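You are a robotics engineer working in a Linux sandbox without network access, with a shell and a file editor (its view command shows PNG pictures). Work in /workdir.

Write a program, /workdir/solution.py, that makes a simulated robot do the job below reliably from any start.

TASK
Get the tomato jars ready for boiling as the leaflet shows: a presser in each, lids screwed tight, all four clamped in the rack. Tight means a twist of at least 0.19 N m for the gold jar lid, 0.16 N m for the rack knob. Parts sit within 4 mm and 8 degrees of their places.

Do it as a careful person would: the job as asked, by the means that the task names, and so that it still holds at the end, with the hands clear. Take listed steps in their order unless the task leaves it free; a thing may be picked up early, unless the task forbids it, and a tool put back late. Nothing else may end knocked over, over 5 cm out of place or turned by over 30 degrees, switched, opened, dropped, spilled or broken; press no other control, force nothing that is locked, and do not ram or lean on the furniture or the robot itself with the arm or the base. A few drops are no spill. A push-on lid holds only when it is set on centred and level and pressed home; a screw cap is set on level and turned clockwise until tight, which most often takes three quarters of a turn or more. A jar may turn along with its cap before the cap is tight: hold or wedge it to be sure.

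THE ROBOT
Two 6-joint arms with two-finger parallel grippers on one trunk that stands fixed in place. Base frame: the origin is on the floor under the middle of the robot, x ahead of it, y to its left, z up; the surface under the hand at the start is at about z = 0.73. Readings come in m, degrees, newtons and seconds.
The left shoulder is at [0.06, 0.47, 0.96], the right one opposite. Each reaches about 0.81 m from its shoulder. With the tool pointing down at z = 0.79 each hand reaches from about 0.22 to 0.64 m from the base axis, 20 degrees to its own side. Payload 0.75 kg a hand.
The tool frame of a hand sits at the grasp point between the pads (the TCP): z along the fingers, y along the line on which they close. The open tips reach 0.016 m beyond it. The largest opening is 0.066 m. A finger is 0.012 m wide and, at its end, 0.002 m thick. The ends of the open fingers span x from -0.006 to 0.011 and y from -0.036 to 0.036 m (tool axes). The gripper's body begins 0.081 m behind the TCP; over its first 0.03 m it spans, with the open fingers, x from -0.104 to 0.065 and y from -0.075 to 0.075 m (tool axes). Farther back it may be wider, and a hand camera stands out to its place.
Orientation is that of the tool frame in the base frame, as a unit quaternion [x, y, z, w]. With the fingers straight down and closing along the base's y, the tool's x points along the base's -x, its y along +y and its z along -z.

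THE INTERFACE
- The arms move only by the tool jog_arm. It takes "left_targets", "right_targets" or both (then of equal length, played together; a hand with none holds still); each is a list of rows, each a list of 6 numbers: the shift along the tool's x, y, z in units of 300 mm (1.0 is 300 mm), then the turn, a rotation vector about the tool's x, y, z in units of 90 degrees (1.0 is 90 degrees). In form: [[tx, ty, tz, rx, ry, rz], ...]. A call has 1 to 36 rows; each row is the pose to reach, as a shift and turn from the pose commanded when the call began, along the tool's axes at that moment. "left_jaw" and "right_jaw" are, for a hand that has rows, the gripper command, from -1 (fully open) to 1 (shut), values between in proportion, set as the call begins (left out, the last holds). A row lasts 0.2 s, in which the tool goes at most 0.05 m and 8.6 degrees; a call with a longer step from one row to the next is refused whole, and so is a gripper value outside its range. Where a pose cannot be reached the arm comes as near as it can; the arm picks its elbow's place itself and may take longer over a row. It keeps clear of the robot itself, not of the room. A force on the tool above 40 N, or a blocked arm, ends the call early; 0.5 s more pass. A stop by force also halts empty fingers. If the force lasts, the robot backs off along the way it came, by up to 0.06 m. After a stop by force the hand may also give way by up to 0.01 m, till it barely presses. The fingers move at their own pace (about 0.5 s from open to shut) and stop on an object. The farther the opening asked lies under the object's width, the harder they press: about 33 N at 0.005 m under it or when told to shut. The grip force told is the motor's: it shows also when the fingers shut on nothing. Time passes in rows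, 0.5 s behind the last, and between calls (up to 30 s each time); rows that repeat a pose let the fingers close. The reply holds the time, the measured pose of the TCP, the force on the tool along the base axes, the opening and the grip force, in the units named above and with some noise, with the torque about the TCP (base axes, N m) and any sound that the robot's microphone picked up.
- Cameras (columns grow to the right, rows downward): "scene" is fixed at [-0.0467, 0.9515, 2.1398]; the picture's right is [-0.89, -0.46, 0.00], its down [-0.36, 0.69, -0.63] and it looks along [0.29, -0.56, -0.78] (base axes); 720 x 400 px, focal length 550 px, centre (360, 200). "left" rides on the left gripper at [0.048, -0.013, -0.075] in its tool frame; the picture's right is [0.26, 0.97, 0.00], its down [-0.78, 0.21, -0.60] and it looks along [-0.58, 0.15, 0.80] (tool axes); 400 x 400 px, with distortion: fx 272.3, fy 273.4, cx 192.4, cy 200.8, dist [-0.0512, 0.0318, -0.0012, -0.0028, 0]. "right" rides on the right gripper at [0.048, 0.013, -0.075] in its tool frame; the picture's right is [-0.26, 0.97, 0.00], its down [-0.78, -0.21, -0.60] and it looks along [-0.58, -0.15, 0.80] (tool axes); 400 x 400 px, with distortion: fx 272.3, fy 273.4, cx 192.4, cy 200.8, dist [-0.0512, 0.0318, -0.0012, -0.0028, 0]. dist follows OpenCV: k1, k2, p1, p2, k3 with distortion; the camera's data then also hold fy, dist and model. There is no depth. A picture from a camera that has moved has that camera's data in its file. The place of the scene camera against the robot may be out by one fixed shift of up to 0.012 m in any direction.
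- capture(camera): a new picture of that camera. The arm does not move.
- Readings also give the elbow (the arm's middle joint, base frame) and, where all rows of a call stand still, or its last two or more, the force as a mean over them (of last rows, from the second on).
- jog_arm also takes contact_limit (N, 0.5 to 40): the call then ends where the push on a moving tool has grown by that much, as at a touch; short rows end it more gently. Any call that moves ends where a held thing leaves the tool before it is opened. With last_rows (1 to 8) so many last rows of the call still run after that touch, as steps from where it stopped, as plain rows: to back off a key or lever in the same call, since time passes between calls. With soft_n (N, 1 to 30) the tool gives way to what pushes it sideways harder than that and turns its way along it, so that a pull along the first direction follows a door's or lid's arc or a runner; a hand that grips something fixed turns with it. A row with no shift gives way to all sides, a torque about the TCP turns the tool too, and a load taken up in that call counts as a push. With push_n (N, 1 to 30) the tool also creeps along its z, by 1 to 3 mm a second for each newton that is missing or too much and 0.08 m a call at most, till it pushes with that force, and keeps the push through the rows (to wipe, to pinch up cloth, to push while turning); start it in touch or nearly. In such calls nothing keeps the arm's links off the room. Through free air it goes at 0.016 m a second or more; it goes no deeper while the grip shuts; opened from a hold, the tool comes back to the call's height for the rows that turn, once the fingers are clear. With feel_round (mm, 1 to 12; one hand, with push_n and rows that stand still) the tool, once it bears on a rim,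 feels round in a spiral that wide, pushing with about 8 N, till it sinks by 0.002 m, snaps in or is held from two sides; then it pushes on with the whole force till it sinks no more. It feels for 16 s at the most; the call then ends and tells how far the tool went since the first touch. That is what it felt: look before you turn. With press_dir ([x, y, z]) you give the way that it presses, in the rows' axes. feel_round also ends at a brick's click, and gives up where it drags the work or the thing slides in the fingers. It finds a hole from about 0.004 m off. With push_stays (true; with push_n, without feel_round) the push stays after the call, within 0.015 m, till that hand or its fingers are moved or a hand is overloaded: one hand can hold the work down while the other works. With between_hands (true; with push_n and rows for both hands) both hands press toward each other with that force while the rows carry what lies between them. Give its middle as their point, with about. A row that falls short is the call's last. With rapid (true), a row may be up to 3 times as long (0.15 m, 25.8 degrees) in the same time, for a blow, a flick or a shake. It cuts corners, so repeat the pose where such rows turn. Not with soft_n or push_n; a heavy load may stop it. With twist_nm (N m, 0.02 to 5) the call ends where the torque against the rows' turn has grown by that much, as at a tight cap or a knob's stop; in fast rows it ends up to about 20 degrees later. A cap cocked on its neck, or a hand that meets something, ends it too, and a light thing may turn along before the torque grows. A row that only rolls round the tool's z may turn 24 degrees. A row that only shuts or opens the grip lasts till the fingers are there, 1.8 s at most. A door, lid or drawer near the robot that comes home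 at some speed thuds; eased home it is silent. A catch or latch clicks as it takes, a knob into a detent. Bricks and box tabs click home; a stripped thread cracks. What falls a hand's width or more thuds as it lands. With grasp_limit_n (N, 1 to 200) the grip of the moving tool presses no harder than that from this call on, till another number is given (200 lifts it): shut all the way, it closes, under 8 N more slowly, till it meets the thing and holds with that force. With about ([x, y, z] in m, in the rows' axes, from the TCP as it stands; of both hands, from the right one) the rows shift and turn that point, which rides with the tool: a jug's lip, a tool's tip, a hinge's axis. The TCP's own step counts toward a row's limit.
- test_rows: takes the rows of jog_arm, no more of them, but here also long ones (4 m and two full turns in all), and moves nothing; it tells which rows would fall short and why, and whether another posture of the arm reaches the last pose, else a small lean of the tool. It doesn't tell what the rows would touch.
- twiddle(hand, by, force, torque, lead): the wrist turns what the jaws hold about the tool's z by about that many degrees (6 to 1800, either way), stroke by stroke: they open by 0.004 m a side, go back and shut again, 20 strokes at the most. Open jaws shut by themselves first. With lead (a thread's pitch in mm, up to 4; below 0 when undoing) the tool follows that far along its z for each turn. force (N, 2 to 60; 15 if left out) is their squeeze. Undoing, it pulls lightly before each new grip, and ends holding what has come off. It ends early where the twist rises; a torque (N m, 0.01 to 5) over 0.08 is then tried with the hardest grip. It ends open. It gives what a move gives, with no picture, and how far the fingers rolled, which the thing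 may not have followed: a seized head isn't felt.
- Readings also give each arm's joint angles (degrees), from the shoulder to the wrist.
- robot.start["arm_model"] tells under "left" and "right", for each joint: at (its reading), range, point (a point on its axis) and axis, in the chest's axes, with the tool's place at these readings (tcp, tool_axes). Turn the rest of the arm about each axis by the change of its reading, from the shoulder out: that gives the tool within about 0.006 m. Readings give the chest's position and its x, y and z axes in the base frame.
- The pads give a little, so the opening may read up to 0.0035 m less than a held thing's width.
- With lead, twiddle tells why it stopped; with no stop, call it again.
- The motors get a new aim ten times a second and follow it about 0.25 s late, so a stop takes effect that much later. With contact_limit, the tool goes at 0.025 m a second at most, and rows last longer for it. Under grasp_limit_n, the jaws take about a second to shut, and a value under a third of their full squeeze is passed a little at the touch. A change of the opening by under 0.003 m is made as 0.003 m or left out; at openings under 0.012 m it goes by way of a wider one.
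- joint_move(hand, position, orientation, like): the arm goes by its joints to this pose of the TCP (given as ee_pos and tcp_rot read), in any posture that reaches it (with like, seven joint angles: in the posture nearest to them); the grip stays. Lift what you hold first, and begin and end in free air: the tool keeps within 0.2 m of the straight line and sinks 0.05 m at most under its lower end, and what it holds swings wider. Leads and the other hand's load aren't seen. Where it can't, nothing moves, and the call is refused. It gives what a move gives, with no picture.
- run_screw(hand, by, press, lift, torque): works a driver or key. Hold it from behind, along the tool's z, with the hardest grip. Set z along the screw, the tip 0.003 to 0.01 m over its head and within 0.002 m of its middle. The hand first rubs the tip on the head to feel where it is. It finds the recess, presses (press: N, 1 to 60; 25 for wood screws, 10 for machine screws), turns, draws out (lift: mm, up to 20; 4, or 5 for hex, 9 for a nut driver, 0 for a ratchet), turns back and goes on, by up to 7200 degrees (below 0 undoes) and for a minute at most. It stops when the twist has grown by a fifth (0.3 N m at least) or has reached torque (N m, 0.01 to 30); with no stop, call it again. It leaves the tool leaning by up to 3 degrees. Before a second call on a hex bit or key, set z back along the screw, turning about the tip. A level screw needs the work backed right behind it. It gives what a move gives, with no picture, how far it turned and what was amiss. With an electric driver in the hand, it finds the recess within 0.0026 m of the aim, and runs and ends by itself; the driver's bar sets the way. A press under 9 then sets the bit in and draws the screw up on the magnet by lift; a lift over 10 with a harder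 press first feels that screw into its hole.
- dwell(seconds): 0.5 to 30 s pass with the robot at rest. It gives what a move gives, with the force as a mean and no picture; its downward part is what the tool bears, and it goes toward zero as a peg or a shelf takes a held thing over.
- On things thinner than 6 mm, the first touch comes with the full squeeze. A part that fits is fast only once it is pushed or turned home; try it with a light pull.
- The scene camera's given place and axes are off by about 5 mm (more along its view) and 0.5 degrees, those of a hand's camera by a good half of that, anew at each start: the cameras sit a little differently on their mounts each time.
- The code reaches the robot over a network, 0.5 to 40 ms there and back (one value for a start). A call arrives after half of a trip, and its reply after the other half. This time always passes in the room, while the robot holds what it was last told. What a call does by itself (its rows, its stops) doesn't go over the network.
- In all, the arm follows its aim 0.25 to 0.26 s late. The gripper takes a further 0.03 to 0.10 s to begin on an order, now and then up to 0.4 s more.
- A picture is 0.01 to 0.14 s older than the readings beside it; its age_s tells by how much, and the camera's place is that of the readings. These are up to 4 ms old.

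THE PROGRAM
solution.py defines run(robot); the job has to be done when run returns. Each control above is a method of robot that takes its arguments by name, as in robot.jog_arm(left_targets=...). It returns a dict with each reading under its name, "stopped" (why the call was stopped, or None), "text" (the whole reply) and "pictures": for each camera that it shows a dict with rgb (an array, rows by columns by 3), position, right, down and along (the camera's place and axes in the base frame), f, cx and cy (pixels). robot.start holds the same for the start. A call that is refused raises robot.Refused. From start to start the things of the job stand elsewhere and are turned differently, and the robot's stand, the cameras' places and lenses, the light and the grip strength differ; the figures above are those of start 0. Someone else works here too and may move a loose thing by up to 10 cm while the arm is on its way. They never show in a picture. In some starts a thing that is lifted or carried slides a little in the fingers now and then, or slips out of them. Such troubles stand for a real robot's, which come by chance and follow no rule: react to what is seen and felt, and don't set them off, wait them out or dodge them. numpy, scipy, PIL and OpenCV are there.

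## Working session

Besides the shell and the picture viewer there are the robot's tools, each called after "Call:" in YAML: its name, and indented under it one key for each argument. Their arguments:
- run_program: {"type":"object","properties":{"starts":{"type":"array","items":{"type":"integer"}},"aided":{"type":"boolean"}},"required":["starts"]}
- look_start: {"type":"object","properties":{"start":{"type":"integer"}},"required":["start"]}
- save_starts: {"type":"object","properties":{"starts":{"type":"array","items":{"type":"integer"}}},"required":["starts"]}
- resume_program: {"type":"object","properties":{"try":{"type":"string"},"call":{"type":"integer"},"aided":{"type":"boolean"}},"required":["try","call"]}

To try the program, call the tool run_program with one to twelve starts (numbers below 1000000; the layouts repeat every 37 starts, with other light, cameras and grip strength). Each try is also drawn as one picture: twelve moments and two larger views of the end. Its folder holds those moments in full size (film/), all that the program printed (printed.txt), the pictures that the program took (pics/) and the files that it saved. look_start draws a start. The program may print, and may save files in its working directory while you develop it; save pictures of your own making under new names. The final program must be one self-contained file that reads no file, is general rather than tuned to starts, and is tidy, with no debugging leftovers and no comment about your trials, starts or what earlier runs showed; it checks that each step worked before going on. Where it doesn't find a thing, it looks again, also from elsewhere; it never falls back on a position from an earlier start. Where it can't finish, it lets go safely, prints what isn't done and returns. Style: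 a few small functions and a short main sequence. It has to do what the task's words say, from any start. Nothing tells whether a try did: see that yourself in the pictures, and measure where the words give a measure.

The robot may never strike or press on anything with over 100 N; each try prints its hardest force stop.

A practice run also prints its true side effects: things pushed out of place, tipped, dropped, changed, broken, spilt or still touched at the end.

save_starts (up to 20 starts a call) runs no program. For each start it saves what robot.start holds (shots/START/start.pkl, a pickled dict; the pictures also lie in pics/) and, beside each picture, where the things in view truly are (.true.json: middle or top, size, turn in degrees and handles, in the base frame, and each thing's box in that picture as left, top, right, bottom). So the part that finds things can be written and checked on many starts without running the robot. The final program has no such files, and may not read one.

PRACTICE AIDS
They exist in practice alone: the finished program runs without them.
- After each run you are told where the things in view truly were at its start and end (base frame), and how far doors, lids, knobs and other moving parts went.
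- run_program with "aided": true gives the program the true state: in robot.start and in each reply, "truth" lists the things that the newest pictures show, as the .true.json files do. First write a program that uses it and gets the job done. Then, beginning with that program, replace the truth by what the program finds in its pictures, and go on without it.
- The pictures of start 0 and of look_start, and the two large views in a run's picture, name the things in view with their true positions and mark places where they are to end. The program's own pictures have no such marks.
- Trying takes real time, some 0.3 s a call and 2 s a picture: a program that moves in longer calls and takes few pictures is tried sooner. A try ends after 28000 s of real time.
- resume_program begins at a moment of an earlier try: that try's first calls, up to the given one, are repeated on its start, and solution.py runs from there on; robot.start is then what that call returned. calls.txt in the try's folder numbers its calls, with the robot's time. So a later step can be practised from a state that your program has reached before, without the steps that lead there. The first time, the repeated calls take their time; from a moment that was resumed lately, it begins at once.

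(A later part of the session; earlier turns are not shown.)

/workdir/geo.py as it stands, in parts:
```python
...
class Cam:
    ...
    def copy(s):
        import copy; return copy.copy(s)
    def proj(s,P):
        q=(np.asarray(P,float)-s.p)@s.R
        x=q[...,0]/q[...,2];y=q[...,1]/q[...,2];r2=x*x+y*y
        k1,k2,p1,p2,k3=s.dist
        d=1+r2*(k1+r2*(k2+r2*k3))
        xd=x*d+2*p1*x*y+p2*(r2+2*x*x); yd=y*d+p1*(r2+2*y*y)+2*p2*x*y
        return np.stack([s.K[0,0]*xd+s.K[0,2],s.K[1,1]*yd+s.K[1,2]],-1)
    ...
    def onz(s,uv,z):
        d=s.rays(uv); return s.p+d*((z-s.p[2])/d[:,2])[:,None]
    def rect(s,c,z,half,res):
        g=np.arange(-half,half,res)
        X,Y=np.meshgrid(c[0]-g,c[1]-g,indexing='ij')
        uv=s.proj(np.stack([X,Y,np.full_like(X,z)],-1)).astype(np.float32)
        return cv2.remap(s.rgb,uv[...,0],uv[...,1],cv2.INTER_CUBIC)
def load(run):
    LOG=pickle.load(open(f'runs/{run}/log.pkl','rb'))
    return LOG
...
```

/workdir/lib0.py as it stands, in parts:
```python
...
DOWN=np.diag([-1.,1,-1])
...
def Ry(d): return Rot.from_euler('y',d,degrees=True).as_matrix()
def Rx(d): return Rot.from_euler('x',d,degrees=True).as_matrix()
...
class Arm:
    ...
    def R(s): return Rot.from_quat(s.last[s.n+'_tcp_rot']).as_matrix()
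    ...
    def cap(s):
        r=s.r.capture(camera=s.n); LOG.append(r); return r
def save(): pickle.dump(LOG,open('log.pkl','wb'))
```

View /workdir/v/a.png

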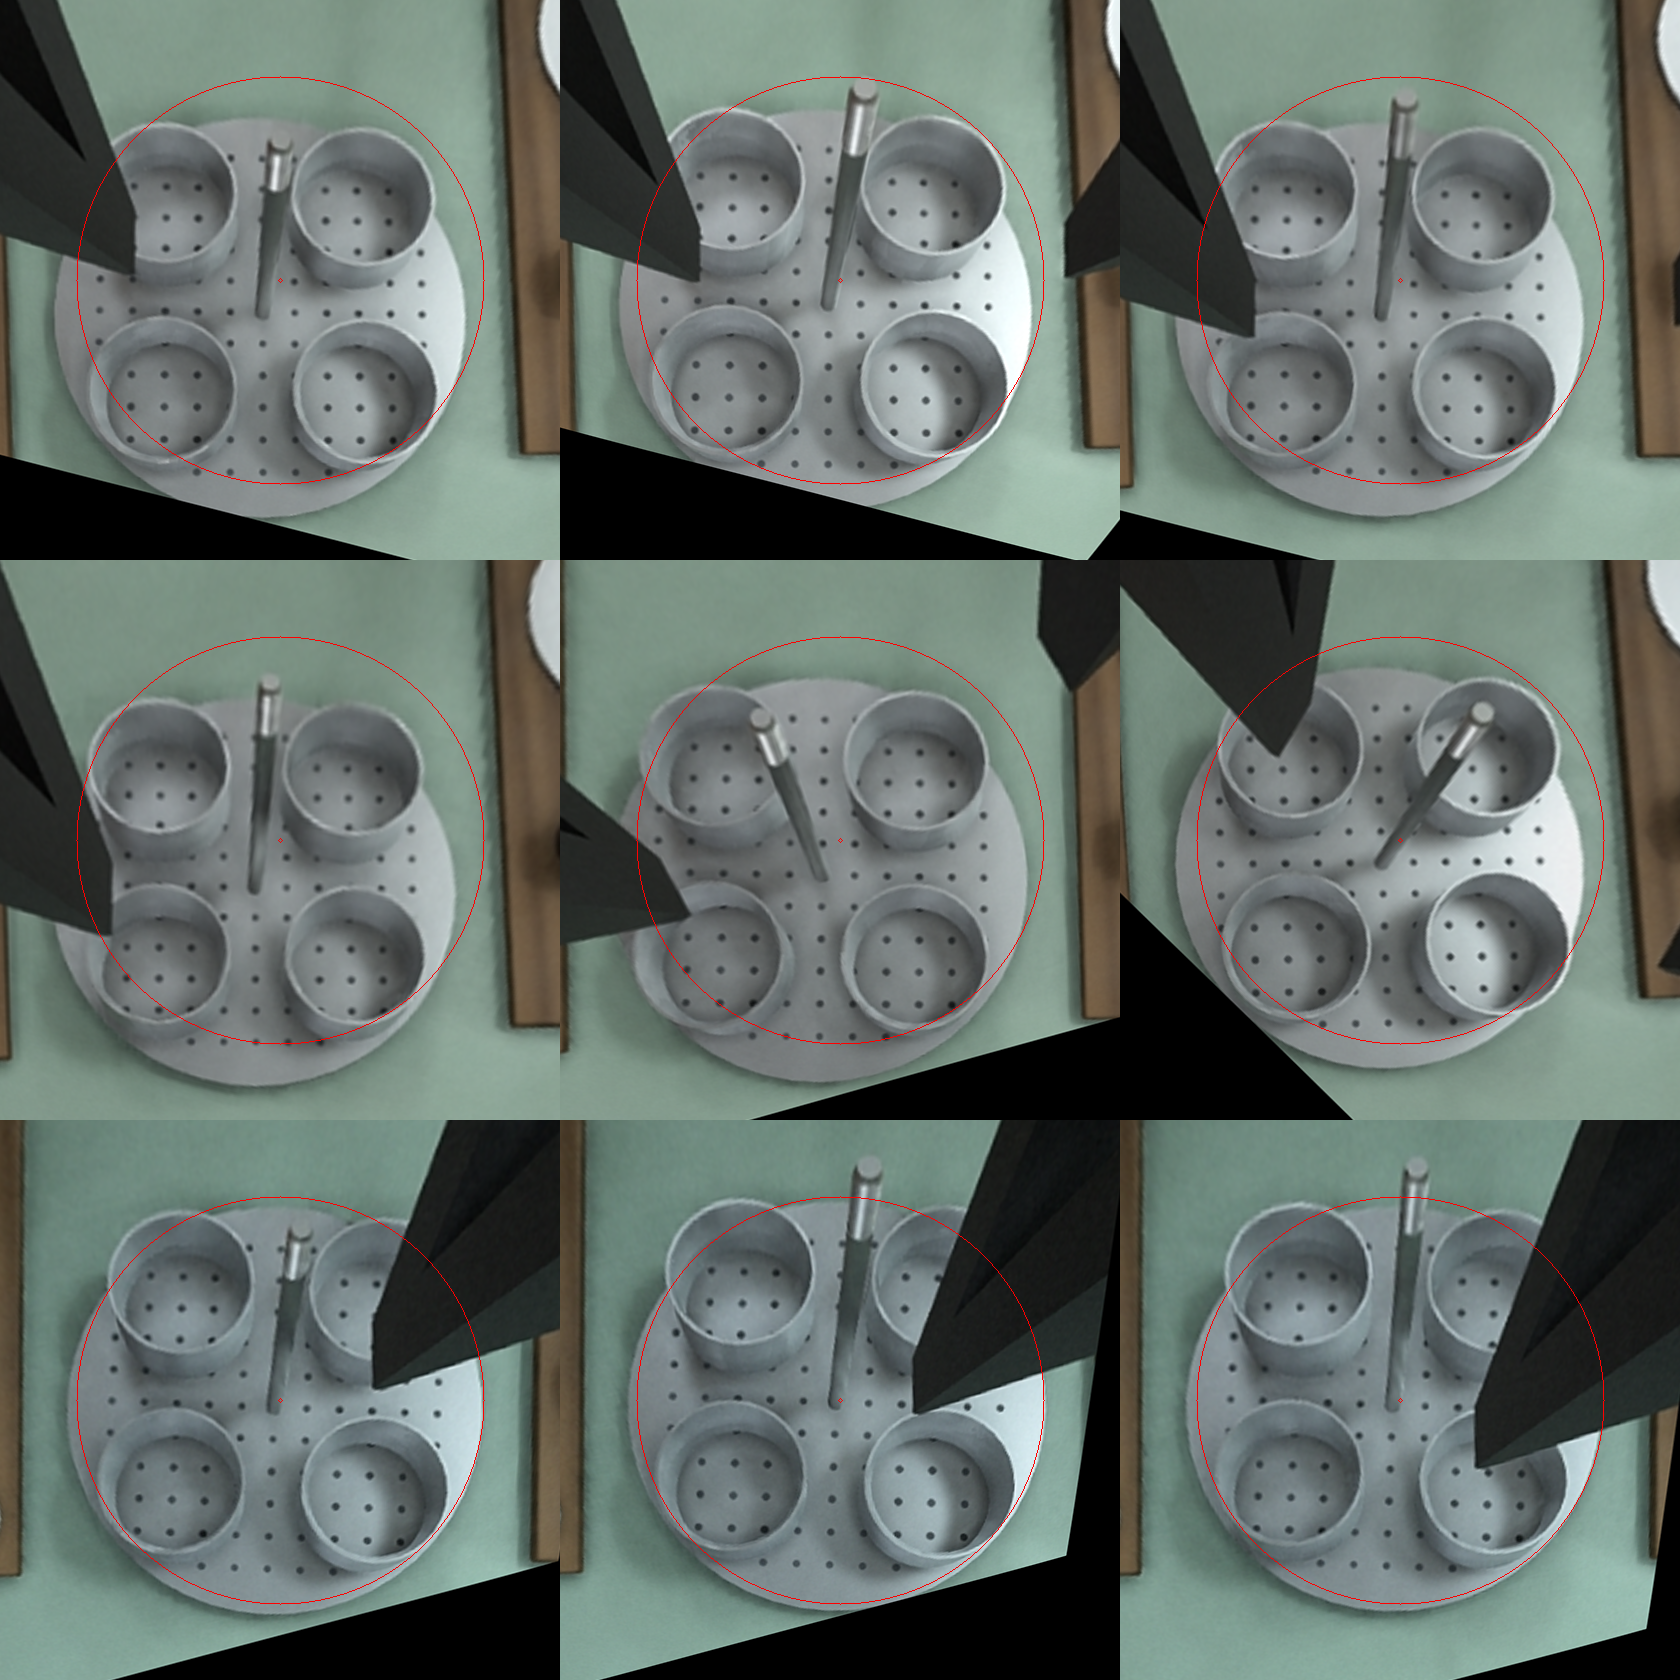

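```bash
cd /workdir; cat > rackfit.py <<'E'
from geo import *
from scipy.optimize import least_squares
from scipy import ndimage as ndi
from scipy.spatial import cKDTree
def Rz(d): return Rot.from_euler('z',d,degrees=True).as_matrix()
G=np.array([(i,j,0) for i in range(-5,6) for j in range(-5,6) if 0<i*i+j*j<=29])*0.016
ZR=0.735
def dots(cam,c,half=0.15,res=0.0005):
    im=cam.rect(c,ZR,half,res).astype(np.float32).mean(2)
    l=np.log(im+10)
    s=0.0014/res
    xx=ndi.gaussian_filter(l,s,order=(2,0));yy=ndi.gaussian_filter(l,s,order=(0,2));xy=ndi.gaussian_filter(l,s,order=(1,1))
    e=((xx+yy)/2-np.sqrt(((xx-yy)/2)**2+xy**2))*s*s
    lap=xx+yy
    m=(e==ndi.maximum_filter(e,9))&(e>0.025)
    out=[]
    for i,j in zip(*np.nonzero(m)):
        if not(3<i<len(e)-4 and 3<j<len(e)-4): continue
        w=lap[i-2:i+3,j-2:j+3];a,b=np.unravel_index(np.argmax(w[1:-1,1:-1]),(3,3));i+=a-1;j+=b-1
        di=0.5*(lap[i-1,j]-lap[i+1,j])/(lap[i-1,j]-2*lap[i,j]+lap[i+1,j]);dj=0.5*(lap[i,j-1]-lap[i,j+1])/(lap[i,j-1]-2*lap[i,j]+lap[i,j+1])
        if max(abs(di),abs(dj))>1: continue
        out.append([c[0]+half-(i+di)*res,c[1]+half-(j+dj)*res,ZR])
    return np.array(out)
def moved(cam,x,piv):
    k=cam.copy();D=Rot.from_rotvec(x[3:]).as_matrix();k.R=D@cam.R;k.p=piv+D@(cam.p-piv)+x[:3];return k
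def fit(cam,c,yaw,search=True):
    c=np.array([c[0],c[1],ZR]);M=G@Rz(yaw).T+c
    D=dots(cam,c)
    if len(D)<10: return None
    uv=cam.proj(D)
    cands=[]
    tree=cKDTree(M[:,:2])
    if search:
        for a in np.arange(-6,6.1,2):
            for dx in np.arange(-0.04,0.04,0.002):
                for dy in np.arange(-0.03,0.03,0.002):
                    Q=(D-c)@Rz(a).T+c+[dx,dy,0]
                    d,_=tree.query(Q[:,:2]);cands.append((np.exp(-(d/0.003)**2).sum(),a,dx,dy))
        cands.sort(reverse=True)
        sel=[]
        for k in cands:
            if all(np.hypot(k[2]-s[2],k[3]-s[3])>0.008 for s in sel): sel.append(k)
            if len(sel)>7: break
    else: sel=[(0,0,0,0)]
    best=None
    for _,a,dx,dy in sel:
        x=np.array([dx,dy,0,0,0,np.radians(a)])
        for tol in (0.004,0.004,0.003,0.002,0.001,0.0007):
            d,j=tree.query(moved(cam,x,c).onz(uv,ZR)[:,:2]);ok=d<tol
            if ok.sum()<8: break
            r=least_squares(lambda x:(moved(cam,x,c).proj(M[j[ok]])-uv[ok]).ravel(),x,loss='soft_l1',f_scale=0.3,x_scale=[.01]*3+[.03]*3);x=r.x
        else:
            if best is None or ok.sum()>best[0]: best=(ok.sum(),np.std(r.fun),moved(cam,x,c))
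    return best
if __name__=='__main__':
    import sys
    out={}
    for run in sys.argv[1:]:
        LOG=load(run);res=[]
        for i,r in enumerate(LOG):
            if not r['pictures']: continue
            n,pic=list(r['pictures'].items())[0]
            if n=='scene': continue
            prev=[q for q in LOG[:i] if n+'_ee_pos' in q][-1]
            t=[t for t in r['truth'] if t['name']=='boiling rack']
            if not t: continue
            t=t[0]
            cam=Cam(pic);b=fit(cam,t['centre'],t['yaw'])
            if b is None: print('fail');continue
            b=fit(b[2],t['centre'],t['yaw'],False)
            if b is None: print('fail');continue
            k=b[2];E=k.R@cam.R.T;p=np.array(prev[n+'_ee_pos']);tp=k.p+E@(p-cam.p)
            Rt=Rot.from_quat(prev[n+'_tcp_rot']).as_matrix()
            rv=Rot.from_matrix(E).as_rotvec(degrees=True)
            print(i,n,b[0],'%.2f'%b[1],'rot',np.round(rv,2),'tool',np.round(Rt.T@rv,2),'tcp',np.round((tp-p)*1000,1),prev[n+'_joint angles'])
            res.append(dict(i=i,n=n,cnt=b[0],p=k.p,R=k.R,cp=cam.p,cR=cam.R,prev={a:v for a,v in prev.items() if a!='pictures'},rack=t))
        pickle.dump(res,open(f'runs/{run}/fits.pkl','wb'))
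E
time python3 rackfit.py 004_start0 004_start10
```

```text
2 right 65 0.10 rot [-2.25 -4.3  -3.05] tool [ 2.22 -4.21  3.18] tcp [ 0.7  2.5 -5.6] [52.4, 41.1, 0.0, 48.7, 0.1, 91.8, 52.1]
4 right 64 0.10 rot [-2.29 -4.17 -2.6 ] tool [ 2.29 -4.14  2.65] tcp [ 0.7  2.7 -5.7] [51.7, 44.5, 0.0, 51.2, 0.1, 85.0, 51.4]
6 right 58 0.10 rot [-2.16 -4.46 -2.76] tool [ 2.14 -4.35  2.94] tcp [ 1.1  2.5 -6. ] [54.9, 38.4, 0.0, 55.3, 0.1, 88.5, 54.3]
8 right 57 0.08 rot [-1.81 -4.58 -3.16] tool [ 1.78 -4.47  3.33] tcp [ 1.4  2.3 -5.9] [58.8, 32.3, 0.0, 56.1, 0.1, 93.7, 58.2]
10 right 70 0.09 rot [-2.28 -4.05 -2.78] tool [ 3.96 -2.36  2.84] tcp [ 1.6  2.7 -5.4] [49.7, 34.9, 0.0, 58.6, 0.2, 87.3, 19.4]
12 right 63 0.09 rot [-2.14 -4.2  -4.26] tool [-0.24 -4.61  4.37] tcp [-1.5  2.2 -6.1] [53.9, 58.7, 0.0, 15.6, 0.1, 107.2, 83.6]
14 right 62 0.09 rot [-2.51 -3.93 -2.63] tool [4.55 0.22 2.81] tcp [ 1.8  3.3 -5.7] [46.0, 36.4, 0.0, 58.7, 0.0, 87.2, -14.5]
16 right 62 0.09 rot [-2.31 -4.09 -4.2 ] tool [ 1.17 -4.45  4.31] tcp [-0.9  2.5 -5.9] [50.7, 58.0, 0.0, 17.1, 0.1, 106.4, 65.1]
18 right 65 0.10 rot [-2.2  -4.1  -4.18] tool [ 2.21 -3.99  4.29] tcp [-0.9  2.5 -5.9] [49.9, 58.8, 0.0, 15.9, 0.0, 106.6, 49.0]
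20 right 65 0.10 rot [-2.3  -4.06 -4.23] tool [ 2.11 -4.07  4.32] tcp [-0.8  2.8 -5.9] [49.8, 59.3, 0.0, 14.5, 0.0, 107.5, 51.7]
22 right 63 0.10 rot [-2.27 -4.06 -4.22] tool [ 2.06 -4.05  4.33] tcp [-0.8  2.7 -5.7] [49.6, 59.2, 0.0, 15.4, 0.0, 106.9, 51.7]
24 right 63 0.09 rot [-2.37 -4.04 -4.22] tool [ 2.11 -4.04  4.35] tcp [-0.7  2.7 -5.8] [49.3, 59.3, 0.0, 15.3, 0.5, 107.4, 51.5]
fail
28 right 39 0.10 rot [ 1.04 -4.46 -1.08] tool [-0.47 -4.4   1.61] tcp [-17.2   9.1   2. ] [65.5, 45.9, 0.0, 57.5, -29.3, 68.6, 76.1]
30 right 33 0.10 rot [ 0.76 -3.81  0.04] tool [-0.73 -3.78  0.48] tcp [-15.4  10.8   1.1] [59.6, 25.8, 0.0, 94.4, -33.4, 51.7, 80.0]
32 right 40 0.15 rot [ 1.07 -4.28 -0.56] tool [-0.75 -4.23  1.16] tcp [-16.    9.9   1.6] [65.3, 30.4, 0.0, 80.9, -30.9, 61.7, 80.1]
34 right 33 0.09 rot [ 0.83 -4.08 -0.33] tool [-0.67 -4.04  0.84] tcp [-16.4  10.2   1.4] [61.3, 36.1, 0.0, 78.0, -31.1, 57.4, 78.3]
37 left 62 0.09 rot [ 0.56 -2.4  -0.4 ] tool [-0.57 -2.4   0.39] tcp [-3.4 -5.1 -7. ] [55.8, 57.6, 0.0, 15.2, 0.1, 107.5, 55.6]
39 left 54 0.09 rot [ 0.57 -2.47 -0.61] tool [-0.59 -2.47  0.59] tcp [-3.4 -3.7 -7.2] [55.1, 56.8, 0.0, 27.0, 0.0, 96.9, 54.9]
41 left 51 0.08 rot [ 0.5  -2.5  -0.59] tool [-0.53 -2.51  0.51] tcp [-3.7 -4.8 -7.7] [58.2, 49.4, 0.0, 34.8, 0.0, 98.0, 57.8]
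43 left 46 0.08 rot [ 0.35 -2.43 -0.54] tool [-0.37 -2.45  0.43] tcp [-4.4 -5.4 -7.8] [62.0, 44.0, 0.0, 35.6, 0.0, 103.3, 61.5]
45 left 50 0.07 rot [ 0.47 -2.37 -0.37] tool [-0.09 -2.42  0.33] tcp [-4.8 -5.  -7.8] [60.5, 52.9, 0.0, 18.6, 0.1, 109.4, 69.4]
47 left 64 0.07 rot [ 0.14 -2.68 -0.71] tool [-2.2  -1.58  0.62] tcp [-2.2 -5.5 -6.7] [54.6, 35.6, 0.0, 52.7, 0.1, 94.0, 3.6]
49 left 57 0.11 rot [ 0.57 -2.35 -0.35] tool [-0.51 -2.38  0.3 ] tcp [-4.  -5.2 -7.9] [58.0, 54.8, 0.0, 15.2, -0.1, 111.3, 59.6]
51 left 66 0.08 rot [ 0.38 -2.5  -0.43] tool [-2.18 -1.31  0.36] tcp [-2.3 -5.3 -9.3] [53.1, 54.9, 0.0, 15.9, 0.1, 110.8, 2.7]
53 left 64 0.06 rot [ 0.25 -2.64 -0.45] tool [-2.17 -1.54  0.37] tcp [-2.4 -5.4 -6.4] [53.1, 55.3, 0.0, 16.4, -0.1, 110.2, 3.8]
55 left 64 0.05 rot [ 0.19 -2.71 -0.4 ] tool [-2.23 -1.57  0.34] tcp [-2.6 -5.3 -6.8] [53.1, 55.1, 0.0, 15.5, 0.1, 111.1, 2.4]
57 left 65 0.08 rot [ 0.81 -2.29 -0.36] tool [-2.28 -0.83  0.32] tcp [-2.5 -5.  -9.7] [53.1, 55.3, 0.0, 14.4, 0.0, 111.4, 2.5]
59 left 66 0.09 rot [ 0.19 -2.67 -0.34] tool [-2.19 -1.55  0.29] tcp [-2.1 -6.3 -6.4] [53.1, 55.9, 0.0, 13.6, 0.1, 112.0, 2.5]
61 left 29 0.12 rot [ 0.08 -1.44 -1.69] tool [ 0.27 -0.87  2.03] tcp [  8.7 -25.9  -2.3] [54.9, 7.7, 0.0, 128.7, -59.0, 4.0, 63.3]
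63 left 30 0.12 rot [ 0.05 -1.6  -1.9 ] tool [ 0.32 -1.01  2.25] tcp [-5.9 -8.7 -2.6] [55.0, 7.7, 0.0, 128.8, -56.1, 4.5, 60.3]
65 left 29 0.10 rot [ 0.16 -1.65 -1.87] tool [ 0.22 -0.96  2.29] tcp [-8.3 -9.  -5.4] [75.6, 11.4, 0.0, 122.0, -65.2, 19.0, 84.1]
67 left 30 0.10 rot [ 0.09 -1.74 -1.85] tool [ 0.18 -1.06  2.31] tcp [-8.1 -9.1 -3.9] [67.9, 3.1, 0.0, 130.6, -61.9, 13.6, 74.9]
69 left 33 0.11 rot [ 0.17 -1.59 -1.87] tool [ 0.24 -0.9   2.28] tcp [-8.1 -8.7 -4.8] [65.5, 12.4, 0.0, 123.3, -69.4, 11.1, 80.6]
2 right 66 0.10 rot [ 1.41 -0.29 -4.23] tool [-1.48 -0.22  4.21] tcp [ 4.7  1.8 -6.1] [50.7, 44.9, 0.0, 41.5, 0.1, 95.1, 50.3]
4 right 64 0.09 rot [ 1.4  -0.27 -4.28] tool [-1.44 -0.23  4.27] tcp [ 5.1  2.2 -6.1] [50.1, 48.6, 0.0, 43.5, 0.1, 88.7, 49.9]
6 right 63 0.10 rot [ 1.37 -0.31 -4.27] tool [-1.47 -0.2   4.25] tcp [ 4.9  2.4 -6.2] [53.2, 41.7, 0.0, 49.4, 0.1, 91.0, 52.7]
8 right 62 0.07 rot [ 1.46 -0.24 -4.23] tool [-1.54 -0.13  4.21] tcp [ 4.9  2.2 -6.2] [56.6, 35.4, 0.0, 50.8, 0.0, 95.9, 56.1]
10 right 69 0.08 rot [ 1.44 -0.39 -4.28] tool [-1.17 -1.01  4.26] tcp [ 4.6  5.1 -6.5] [48.1, 38.8, 0.0, 53.0, 0.0, 89.9, 18.1]
12 right 66 0.08 rot [ 1.42 -0.28 -4.14] tool [-1.46  0.27  4.13] tcp [ 4.4  0.2 -5.5] [51.8, 58.3, 0.0, 16.2, 0.0, 106.7, 70.4]
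14 right 67 0.12 rot [ 1.37 -0.53 -4.27] tool [-0.1  -1.55  4.24] tcp [ 1.9  8.6 -6.7] [42.6, 41.7, 0.0, 49.6, 0.0, 90.8, -28.1]
16 right 69 0.10 rot [ 1.47 -0.4  -4.15] tool [-1.52 -0.42  4.14] tcp [ 5.4  2.  -5.9] [48.1, 58.4, 0.0, 16.1, 0.1, 106.8, 44.9]
18 right 68 0.08 rot [ 1.4  -0.32 -4.2 ] tool [-1.42 -0.42  4.18] tcp [ 6.1  3.  -5.7] [48.1, 59.1, 0.0, 14.9, 0.0, 107.2, 41.3]
20 right 68 0.08 rot [ 1.39 -0.32 -4.14] tool [-1.42 -0.36  4.13] tcp [ 6.   2.6 -5.3] [48.1, 59.3, 0.0, 14.5, 0.0, 107.4, 44.1]
22 right 68 0.09 rot [ 1.37 -0.31 -4.12] tool [-1.41 -0.35  4.11] tcp [ 6.7  3.3 -5.5] [48.0, 59.9, 0.0, 13.5, 0.0, 108.1, 43.1]
24 right 67 0.09 rot [ 1.41 -0.33 -4.12] tool [-1.44 -0.38  4.1 ] tcp [ 6.7  3.3 -5.4] [48.0, 59.9, 0.0, 13.4, 0.0, 108.1, 43.1]
26 right 23 0.13 rot [ 3.76  1.07 -2.97] tool [-0.66  0.77  4.81] tcp [ 3.9  3.5 -1.5] [73.1, 29.9, 0.0, 102.6, -61.5, 47.9, 111.6]
28 right 48 0.19 rot [ 3.29  0.34 -3.5 ] tool [-1.16  0.12  4.67] tcp [ 5.9  3.3 -1.3] [63.8, 41.6, 0.0, 65.6, -29.4, 61.0, 70.4]
30 right 35 0.12 rot [ 3.24  0.13 -3.64] tool [-1.08 -0.05  4.75] tcp [ 5.2  3.1 -2.7] [55.4, 23.9, 0.0, 97.7, -32.9, 45.1, 71.0]
32 right 37 0.09 rot [ 3.32  0.32 -3.52] tool [-1.18  0.1   4.7 ] tcp [-10.6   2.8  -2.2] [62.1, 26.9, 0.0, 86.7, -31.1, 54.6, 72.2]
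34 right 34 0.12 rot [ 3.27  0.23 -3.59] tool [-1.11  0.02  4.73] tcp [-10.4   3.   -2. ] [58.5, 33.7, 0.0, 82.4, -31.1, 50.8, 70.7]
37 left 57 0.11 rot [-0.48  0.68 -1.91] tool [0.45 0.63 1.93] tcp [-1.7  2.1 -0.5] [53.8, 58.9, 0.0, 13.9, -0.1, 108.8, 53.5]
39 left 51 0.14 rot [-0.59  0.73 -1.77] tool [0.55 0.66 1.8 ] tcp [-1.8  1.5 -0.5] [53.1, 58.2, 0.0, 27.5, 0.0, 96.8, 52.9]
41 left 50 0.08 rot [-0.47  0.83 -1.81] tool [0.44 0.76 1.85] tcp [-1.5  1.9 -0.3] [56.4, 49.2, 0.0, 35.2, 0.0, 98.0, 56.0]
43 left 48 0.09 rot [-0.49  0.76 -1.81] tool [0.44 0.67 1.85] tcp [-1.5  2.8 -0.3] [60.1, 44.2, 0.0, 35.4, 0.0, 103.5, 59.6]
45 left 51 0.08 rot [-0.48  0.73 -1.96] tool [0.36 0.75 1.98] tcp [-1.5  2.7  0.2] [58.7, 54.6, 0.0, 15.2, 0.1, 111.6, 66.8]
47 left 66 0.07 rot [-0.59  0.72 -1.76] tool [ 0.87 -0.02  1.79] tcp [-0.7  3.6 -0.9] [52.6, 36.7, 0.0, 50.5, -0.1, 94.9, 1.1]
49 left 57 0.07 rot [-0.45  0.78 -1.95] tool [0.46 0.73 1.96] tcp [-1.4  2.7 -0.2] [55.8, 53.0, 0.0, 18.4, 0.1, 109.7, 53.0]
51 left 65 0.09 rot [-0.55  0.68 -1.89] tool [0.77 0.34 1.91] tcp [-1.2  2.9 -0.5] [53.9, 55.3, 0.0, 14.0, 0.1, 111.8, 27.0]
53 left 65 0.09 rot [-0.52  0.67 -1.95] tool [0.72 0.36 1.97] tcp [-1.6  3.1 -0.6] [53.8, 55.9, 0.0, 13.1, 0.2, 112.3, 28.0]
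55 left 65 0.10 rot [-0.48  0.67 -1.91] tool [0.7  0.35 1.93] tcp [-1.3  2.7 -0.6] [53.8, 56.0, 0.0, 13.7, -0.1, 111.6, 26.6]
57 left 65 0.09 rot [-0.51  0.67 -1.93] tool [0.72 0.35 1.95] tcp [-1.5  3.4 -0.9] [53.8, 56.0, 0.0, 13.7, 0.2, 111.6, 27.1]
59 left 65 0.11 rot [-0.48  0.68 -1.94] tool [0.7  0.38 1.95] tcp [-1.5  3.1 -0.8] [53.8, 55.9, 0.0, 13.7, 0.2, 111.7, 27.1]
61 left 27 0.11 rot [ 0.44 -0.13 -0.75] tool [0.19 0.07 0.85] tcp [ 1.9  3.8 -2.2] [74.7, 14.5, 0.0, 120.2, -69.8, 34.2, 105.0]
63 left 41 0.09 rot [ 0.22  0.27 -1.16] tool [0.49 0.33 1.05] tcp [ 0.1  2.8 -2.5] [56.6, 13.9, 0.0, 103.5, -23.0, 39.6, 45.4]
65 left 47 0.10 rot [ 0.26  0.3  -1.22] tool [0.5  0.37 1.12] tcp [-0.6  3.2 -2.3] [69.1, 26.7, 0.0, 83.2, -25.4, 51.3, 55.5]
67 left 53 0.12 rot [ 0.26  0.34 -1.17] tool [0.48 0.4  1.07] tcp [-0.3  3.4 -2.1] [65.2, 16.0, 0.0, 97.1, -25.0, 47.3, 53.0]
69 left 49 0.10 rot [ 0.22  0.32 -1.18] tool [0.52 0.37 1.06] tcp [-0.2  3.  -2.2] [62.1, 22.7, 0.0, 92.9, -24.9, 43.4, 51.1]
real	0m51.478s
user	0m46.629s
sys	0m1.705s
```

```bash
cd /workdir; cat > kin.py <<'E'
import numpy as np
from scipy.spatial.transform import Rotation as Rot
def rv2m(v): return Rot.from_rotvec(v).as_matrix()
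def m2rv(m): return Rot.from_matrix(m).as_rotvec()
IDX=[0,1,3,4,5,6]
class Kin:
    def __init__(s,start,n):
        m=start['arm_model'][n]
        s.q0=np.radians(np.array(m['at'])[IDX]); s.rng=np.radians(np.array(m['range'])[IDX])
        c=np.array([0,0,0.96])
        s.pt=np.array(m['point'])[IDX]+c; a=np.array(m['axis'])[IDX]; s.ax=a/np.linalg.norm(a,axis=1)[:,None]
        s.tcp=np.array(m['tcp'])+c; u,_,vt=np.linalg.svd(np.array(m['tool_axes']).T); s.R0=u@vt
    def fk(s,q,jac=False):
        R=np.eye(3);t=np.zeros(3);A=[];P=[]
        Ds=rv2m(s.ax*(q-s.q0)[:,None])
        for j in range(6):
            A.append(R@s.ax[j]);P.append(R@s.pt[j]+t)
            t=t+R@(s.pt[j]-Ds[j]@s.pt[j]);R=R@Ds[j]
        p=R@s.tcp+t;Rt=R@s.R0
        if not jac: return p,Rt
        A=np.array(A);P=np.array(P)
        return p,Rt,np.r_[np.cross(A,p-P).T,A.T]
    def ik(s,p,R,q):
        q=q.copy()
        for _ in range(60):
            p1,R1,J=s.fk(q,True);e=np.r_[p-p1,m2rv(R@R1.T)]
            if np.abs(e).max()<1e-6: return q
            d=np.linalg.solve(J.T@J+1e-6*np.eye(6),J.T@e); q+=d*min(1,0.3/np.abs(d).max())
        return None
E
python3 - <<'E'
from geo import *
from kin import *
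from scipy.optimize import least_squares
np.set_printoptions(precision=2,suppress=True,linewidth=200)
for run,st in(('004_start0',0),('004_start10',10)):
    S=pickle.load(open(f'shots/{st}/start.pkl','rb'))
    F=pickle.load(open(f'runs/{run}/fits.pkl','rb'))
    for n in('right','left'):
        K=Kin(S,n);D=[f for f in F if f['n']==n and f['cnt']>43]
        er=[]
        for f in F:
            if f['n']!=n: continue
            q=np.radians(np.array(f['prev'][n+'_joint angles'])[IDX]);p,R=K.fk(q)
            Rr=Rot.from_quat(f['prev'][n+'_tcp_rot']).as_matrix()
            er.append(np.r_[(p-f['prev'][n+'_ee_pos'])*1000,np.degrees(m2rv(R@Rr.T)),Rr.T@(f['cp']-f['prev'][n+'_ee_pos'])*1000,np.degrees(m2rv(Rr.T@f['cR']))])
        print(n,'fk err',np.mean(er,0),np.std(er,0))
E
```

```text
right fk err [ -0.08  -0.08  -0.24  -0.03   0.    -0.02  47.99  13.16 -74.51 -25.67 -33.36 100.82] [0.21 0.23 0.27 0.05 0.05 0.06 0.12 0.14 0.17 0.06 0.04 0.04]
left fk err [ -0.2   -0.1    0.06   0.01  -0.01  -0.    47.58 -13.05 -75.6  -31.16 -23.94  72.45] [0.18 0.23 0.31 0.05 0.06 0.05 0.24 0.18 0.35 0.06 0.06 0.04]
right fk err [  0.01  -0.05   0.2    0.01  -0.     0.    47.92  13.1  -74.55 -25.58 -33.33 100.84] [0.37 0.23 0.31 0.04 0.05 0.07 0.15 0.17 0.14 0.06 0.05 0.05]
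left fk err [  0.05   0.1   -0.09  -0.01   0.01   0.04  47.47 -12.97 -75.53 -31.09 -23.93  72.45] [0.31 0.23 0.38 0.06 0.04 0.05 0.18 0.16 0.12 0.04 0.05 0.04]
```

```bash
cd /workdir; cat > t3.py <<'E'
def run(robot):
    T={t['name']:t for t in robot.start['truth']}
    c=np.array(T['boiling rack']['centre']); c[2]=0.735
    rng=np.random.default_rng(int(c[0]*1000))
    arms={n:Arm(robot,n) for n in('left','right')}
    def ok(A,K,p,R):
        w=p-0.2*R[:,2]
        if np.linalg.norm(w-K.pt[1])>0.592: return False
        q=K.ik(p,R,K.q0)
        return q is not None and (q>K.rng[:,0]+.1).all() and (q<K.rng[:,1]-.1).all()
    for n,sg in(('right',-1),('left',1)):
        A=arms[n];O=arms['left' if n=='right' else 'right'];K=Kin(robot.start,n)
        O.go([0.25,-sg*0.35,1.0],DOWN)
        A.go([0.3,sg*0.2,1.0],DOWN)
        for j in(-1,-0.5,0,0.5,1,-1):
            A.go(jaw=j,hold=4);A.cap()
        for k in range(14):
            while True:
                yaw=rng.uniform(-50,50)-sg*20;z=rng.uniform(0.885,1.0)
                Rm=Rz(yaw)@Ry(rng.uniform(-25,10))@Rx(rng.uniform(-8,8))@DOWN
                look=Rm@np.array([-0.33,-sg*-0.05,0.94])
                p=c-look*(z+0.075-0.735)/-look[2]+Rm@np.array([-0.048,0,0.075])+np.r_[rng.uniform(-.03,.03,2),0]
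                if ok(A,K,p,Rm) and p[2]>0.88: break
            def go(p,R):
                r=A.go(p,R,hold=3);r['cmd']=(n,A.cp.copy(),A.cR.copy())
                if 'reach' in r['text']: print('REACH',n,k)
            go(p,Rm);A.cap()
            for i in range(4):
                p2=A.cp+rng.normal(size=3)*rng.choice([0.001,0.003,0.008])
                if p2[2]>0.875 and ok(A,K,p2,Rm): go(p2,Rm)
            A.cap()
    save()
E
cat kin.py lib0.py t3.py > solution.py
```

```text
(no output)
```

Call:
run_program:
  starts: [7,9,0,3]
  aided: true

```text
start 7: the program ran to its end; ended at 239 s after 222 calls; force stops 0; side effects: none; picture: runs/005_start7/film.png
truly, at the start (base frame, m): boiling rack middle [0.42, -0.098, 0.794], turned 180.0 degrees; small tomato jar middle [0.464, 0.08, 0.779], turned -90.0 degrees; jar presser middle [0.373, 0.067, 0.746], turned -143.0 degrees; small tomato jar middle [0.5, 0.251, 0.779], turned 179.0 degrees; jar presser middle [0.391, 0.131, 0.746], turned -90.0 degrees; small tomato jar middle [0.578, 0.07, 0.779], turned 56.0 degrees; jar presser middle [0.278, 0.279, 0.738], turned -92.0 degrees; small tomato jar middle [0.602, 0.201, 0.779], turned -17.0 degrees; jar presser middle [0.273, 0.17, 0.738], turned -64.0 degrees; clamp plate middle [0.594, -0.3, 0.748], turned -90.0 degrees; gold jar lid middle [0.405, -0.27, 0.744], turned -90.0 degrees; gold jar lid middle [0.262, -0.326, 0.736], turned -141.0 degrees; gold jar lid middle [0.487, -0.27, 0.744], turned -90.0 degrees; gold jar lid middle [0.536, -0.456, 0.744], turned 169.0 degrees; rack knob middle [0.465, -0.44, 0.748], turned -90.0 degrees; tomato jar board middle [0.504, 0.165, 0.734], turned -90.0 degrees
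truly, at the end (base frame, m): boiling rack middle [0.42, -0.098, 0.794], turned 180.0 degrees; small tomato jar middle [0.464, 0.08, 0.779], turned -90.0 degrees; jar presser middle [0.373, 0.067, 0.746], turned -143.0 degrees; small tomato jar middle [0.5, 0.251, 0.779], turned 179.0 degrees; jar presser middle [0.391, 0.131, 0.746], turned -90.0 degrees; small tomato jar middle [0.578, 0.07, 0.779], turned 56.0 degrees; jar presser middle [0.278, 0.279, 0.738], turned -92.0 degrees; small tomato jar middle [0.602, 0.201, 0.779], turned -17.0 degrees; jar presser middle [0.273, 0.17, 0.738], turned -64.0 degrees; clamp plate middle [0.594, -0.3, 0.748], turned -90.0 degrees; gold jar lid middle [0.405, -0.27, 0.744], turned -90.0 degrees; gold jar lid middle [0.262, -0.326, 0.736], turned -141.0 degrees; gold jar lid middle [0.487, -0.27, 0.744], turned -90.0 degrees; gold jar lid middle [0.536, -0.456, 0.744], turned 169.0 degrees; rack knob middle [0.465, -0.44, 0.748], turned -90.0 degrees; tomato jar board middle [0.504, 0.165, 0.734], turned -90.0 degrees

start 9: the program ran to its end; ended at 223 s after 219 calls; force stops 0; side effects: none; picture: runs/005_start9/film.png
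truly, at the start (base frame, m): boiling rack middle [0.48, 0.105, 0.794], turned -90.0 degrees; small tomato jar middle [0.499, 0.288, 0.779], turned -167.0 degrees; jar presser middle [0.369, 0.275, 0.745], turned -83.0 degrees; small tomato jar middle [0.511, 0.427, 0.779], turned 68.0 degrees; jar presser middle [0.339, 0.334, 0.738], turned 94.0 degrees; small tomato jar middle [0.605, 0.46, 0.779], turned 154.0 degrees; jar presser middle [0.376, 0.487, 0.746], turned 87.0 degrees; small tomato jar middle [0.613, 0.363, 0.779], turned 87.0 degrees; jar presser middle [0.294, 0.415, 0.738], turned -28.0 degrees; clamp plate middle [0.592, -0.099, 0.748], turned -88.0 degrees; gold jar lid middle [0.388, -0.243, 0.744], turned -83.0 degrees; gold jar lid middle [0.592, -0.248, 0.744], turned 67.0 degrees; gold jar lid middle [0.483, -0.115, 0.744], turned -158.0 degrees; rack knob middle [0.469, -0.244, 0.748], turned -88.0 degrees; tomato jar board middle [0.515, 0.365, 0.734], turned -90.0 degrees; jar lid board middle [0.515, -0.157, 0.734], turned -88.0 degrees
truly, at the end (base frame, m): boiling rack middle [0.48, 0.105, 0.794], turned -90.0 degrees; small tomato jar middle [0.499, 0.288, 0.779], turned -167.0 degrees; jar presser middle [0.369, 0.275, 0.745], turned -83.0 degrees; small tomato jar middle [0.511, 0.427, 0.779], turned 68.0 degrees; jar presser middle [0.339, 0.334, 0.738], turned 94.0 degrees; jar presser middle [0.376, 0.487, 0.746], turned 87.0 degrees; jar presser middle [0.294, 0.415, 0.738], turned -28.0 degrees; clamp plate middle [0.592, -0.099, 0.748], turned -88.0 degrees; gold jar lid middle [0.388, -0.243, 0.744], turned -83.0 degrees; gold jar lid middle [0.208, -0.056, 0.736], turned -27.0 degrees; gold jar lid middle [0.592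, -0.248, 0.744], turned 67.0 degrees; gold jar lid middle [0.483, -0.115, 0.744], turned -158.0 degrees; rack knob middle [0.469, -0.244, 0.748], turned -88.0 degrees; jar lid board middle [0.515, -0.157, 0.734], turned -88.0 degrees; tomato jar board middle [0.515, 0.365, 0.734], turned -90.0 degrees; tomato jar leaflet middle [0.796, 0.129, 0.863], turned -90.0 degrees

start 0: the program ran to its end; ended at 234 s after 221 calls; force stops 0; side effects: none; picture: runs/005_start0/film.png
truly, at the start (base frame, m): boiling rack middle [0.456, -0.041, 0.794], turned -93.0 degrees; small tomato jar middle [0.481, 0.145, 0.779], turned -45.0 degrees; jar presser middle [0.402, 0.113, 0.746], turned -90.0 degrees; small tomato jar middle [0.591, 0.274, 0.779], turned 78.0 degrees; jar presser middle [0.309, 0.285, 0.738], turned 3.0 degrees; small tomato jar middle [0.634, 0.146, 0.779], turned 171.0 degrees; jar presser middle [0.386, 0.323, 0.746], turned -42.0 degrees; small tomato jar middle [0.488, 0.314, 0.779], turned -77.0 degrees; jar presser middle [0.275, 0.18, 0.738], turned -7.0 degrees; clamp plate middle [0.595, -0.251, 0.748], turned -92.0 degrees; gold jar lid middle [0.403, -0.304, 0.744], turned 41.0 degrees; gold jar lid middle [0.252, -0.263, 0.736], turned 178.0 degrees; gold jar lid middle [0.56, -0.375, 0.744], turned 90.0 degrees; gold jar lid middle [0.489, -0.306, 0.744], turned -92.0 degrees; rack knob middle [0.468, -0.21, 0.748], turned -93.0 degrees; tomato jar board middle [0.515, 0.215, 0.734], turned -90.0 degrees
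truly, at the end (base frame, m): boiling rack middle [0.456, -0.041, 0.794], turned -93.0 degrees; small tomato jar middle [0.481, 0.145, 0.779], turned -45.0 degrees; jar presser middle [0.402, 0.113, 0.746], turned -90.0 degrees; small tomato jar middle [0.591, 0.274, 0.779], turned 78.0 degrees; jar presser middle [0.309, 0.285, 0.738], turned 3.0 degrees; small tomato jar middle [0.634, 0.146, 0.779], turned 171.0 degrees; jar presser middle [0.386, 0.323, 0.746], turned -42.0 degrees; small tomato jar middle [0.488, 0.314, 0.779], turned -77.0 degrees; jar presser middle [0.275, 0.18, 0.738], turned -7.0 degrees; clamp plate middle [0.595, -0.251, 0.748], turned -92.0 degrees; gold jar lid middle [0.403, -0.304, 0.744], turned 41.0 degrees; gold jar lid middle [0.252, -0.263, 0.736], turned 178.0 degrees; gold jar lid middle [0.56, -0.375, 0.744], turned 90.0 degrees; gold jar lid middle [0.489, -0.306, 0.744], turned -92.0 degrees; rack knob middle [0.468, -0.21, 0.748], turned -93.0 degrees; tomato jar board middle [0.515, 0.215, 0.734], turned -90.0 degrees

start 3: the program ran to its end; ended at 229 s after 219 calls; force stops 0; side effects: none; picture: runs/005_start3/film.png
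truly, at the start (base frame, m): boiling rack middle [0.462, 0.016, 0.794], turned -1.0 degrees; small tomato jar middle [0.475, 0.18, 0.779], turned -90.0 degrees; jar presser middle [0.652, 0.282, 0.746], turned -6.0 degrees; small tomato jar middle [0.558, 0.244, 0.779], turned -118.0 degrees; jar presser middle [0.402, 0.231, 0.746], turned -90.0 degrees; small tomato jar middle [0.6, 0.351, 0.779], turned 93.0 degrees; jar presser middle [0.367, 0.325, 0.744], turned -138.0 degrees; small tomato jar middle [0.51, 0.365, 0.779], turned 144.0 degrees; jar presser middle [0.32, 0.233, 0.738], turned 6.0 degrees; clamp plate middle [0.594, -0.2, 0.748], turned -90.0 degrees; gold jar lid middle [0.405, -0.17, 0.744], turned -90.0 degrees; gold jar lid middle [0.386, -0.332, 0.744], turned 69.0 degrees; gold jar lid middle [0.487, -0.17, 0.744], turned -90.0 degrees; gold jar lid middle [0.595, -0.328, 0.744], turned 126.0 degrees; rack knob middle [0.465, -0.34, 0.748], turned -90.0 degrees; tomato jar board middle [0.515, 0.265, 0.734], turned -90.0 degrees
truly, at the end (base frame, m): boiling rack middle [0.462, 0.016, 0.794], turned -1.0 degrees; small tomato jar middle [0.475, 0.18, 0.779], turned -90.0 degrees; jar presser middle [0.652, 0.282, 0.746], turned -6.0 degrees; small tomato jar middle [0.558, 0.244, 0.779], turned -118.0 degrees; jar presser middle [0.402, 0.231, 0.746], turned -90.0 degrees; small tomato jar middle [0.6, 0.351, 0.779], turned 93.0 degrees; jar presser middle [0.367, 0.325, 0.744], turned -138.0 degrees; small tomato jar middle [0.51, 0.365, 0.779], turned 144.0 degrees; jar presser middle [0.32, 0.233, 0.738], turned 6.0 degrees; clamp plate middle [0.594, -0.2, 0.748], turned -90.0 degrees; gold jar lid middle [0.405, -0.17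, 0.744], turned -90.0 degrees; gold jar lid middle [0.386, -0.332, 0.744], turned 69.0 degrees; gold jar lid middle [0.487, -0.17, 0.744], turned -90.0 degrees; gold jar lid middle [0.595, -0.328, 0.744], turned 126.0 degrees; rack knob middle [0.465, -0.34, 0.748], turned -90.0 degrees; tomato jar board middle [0.515, 0.265, 0.734], turned -90.0 degrees
```

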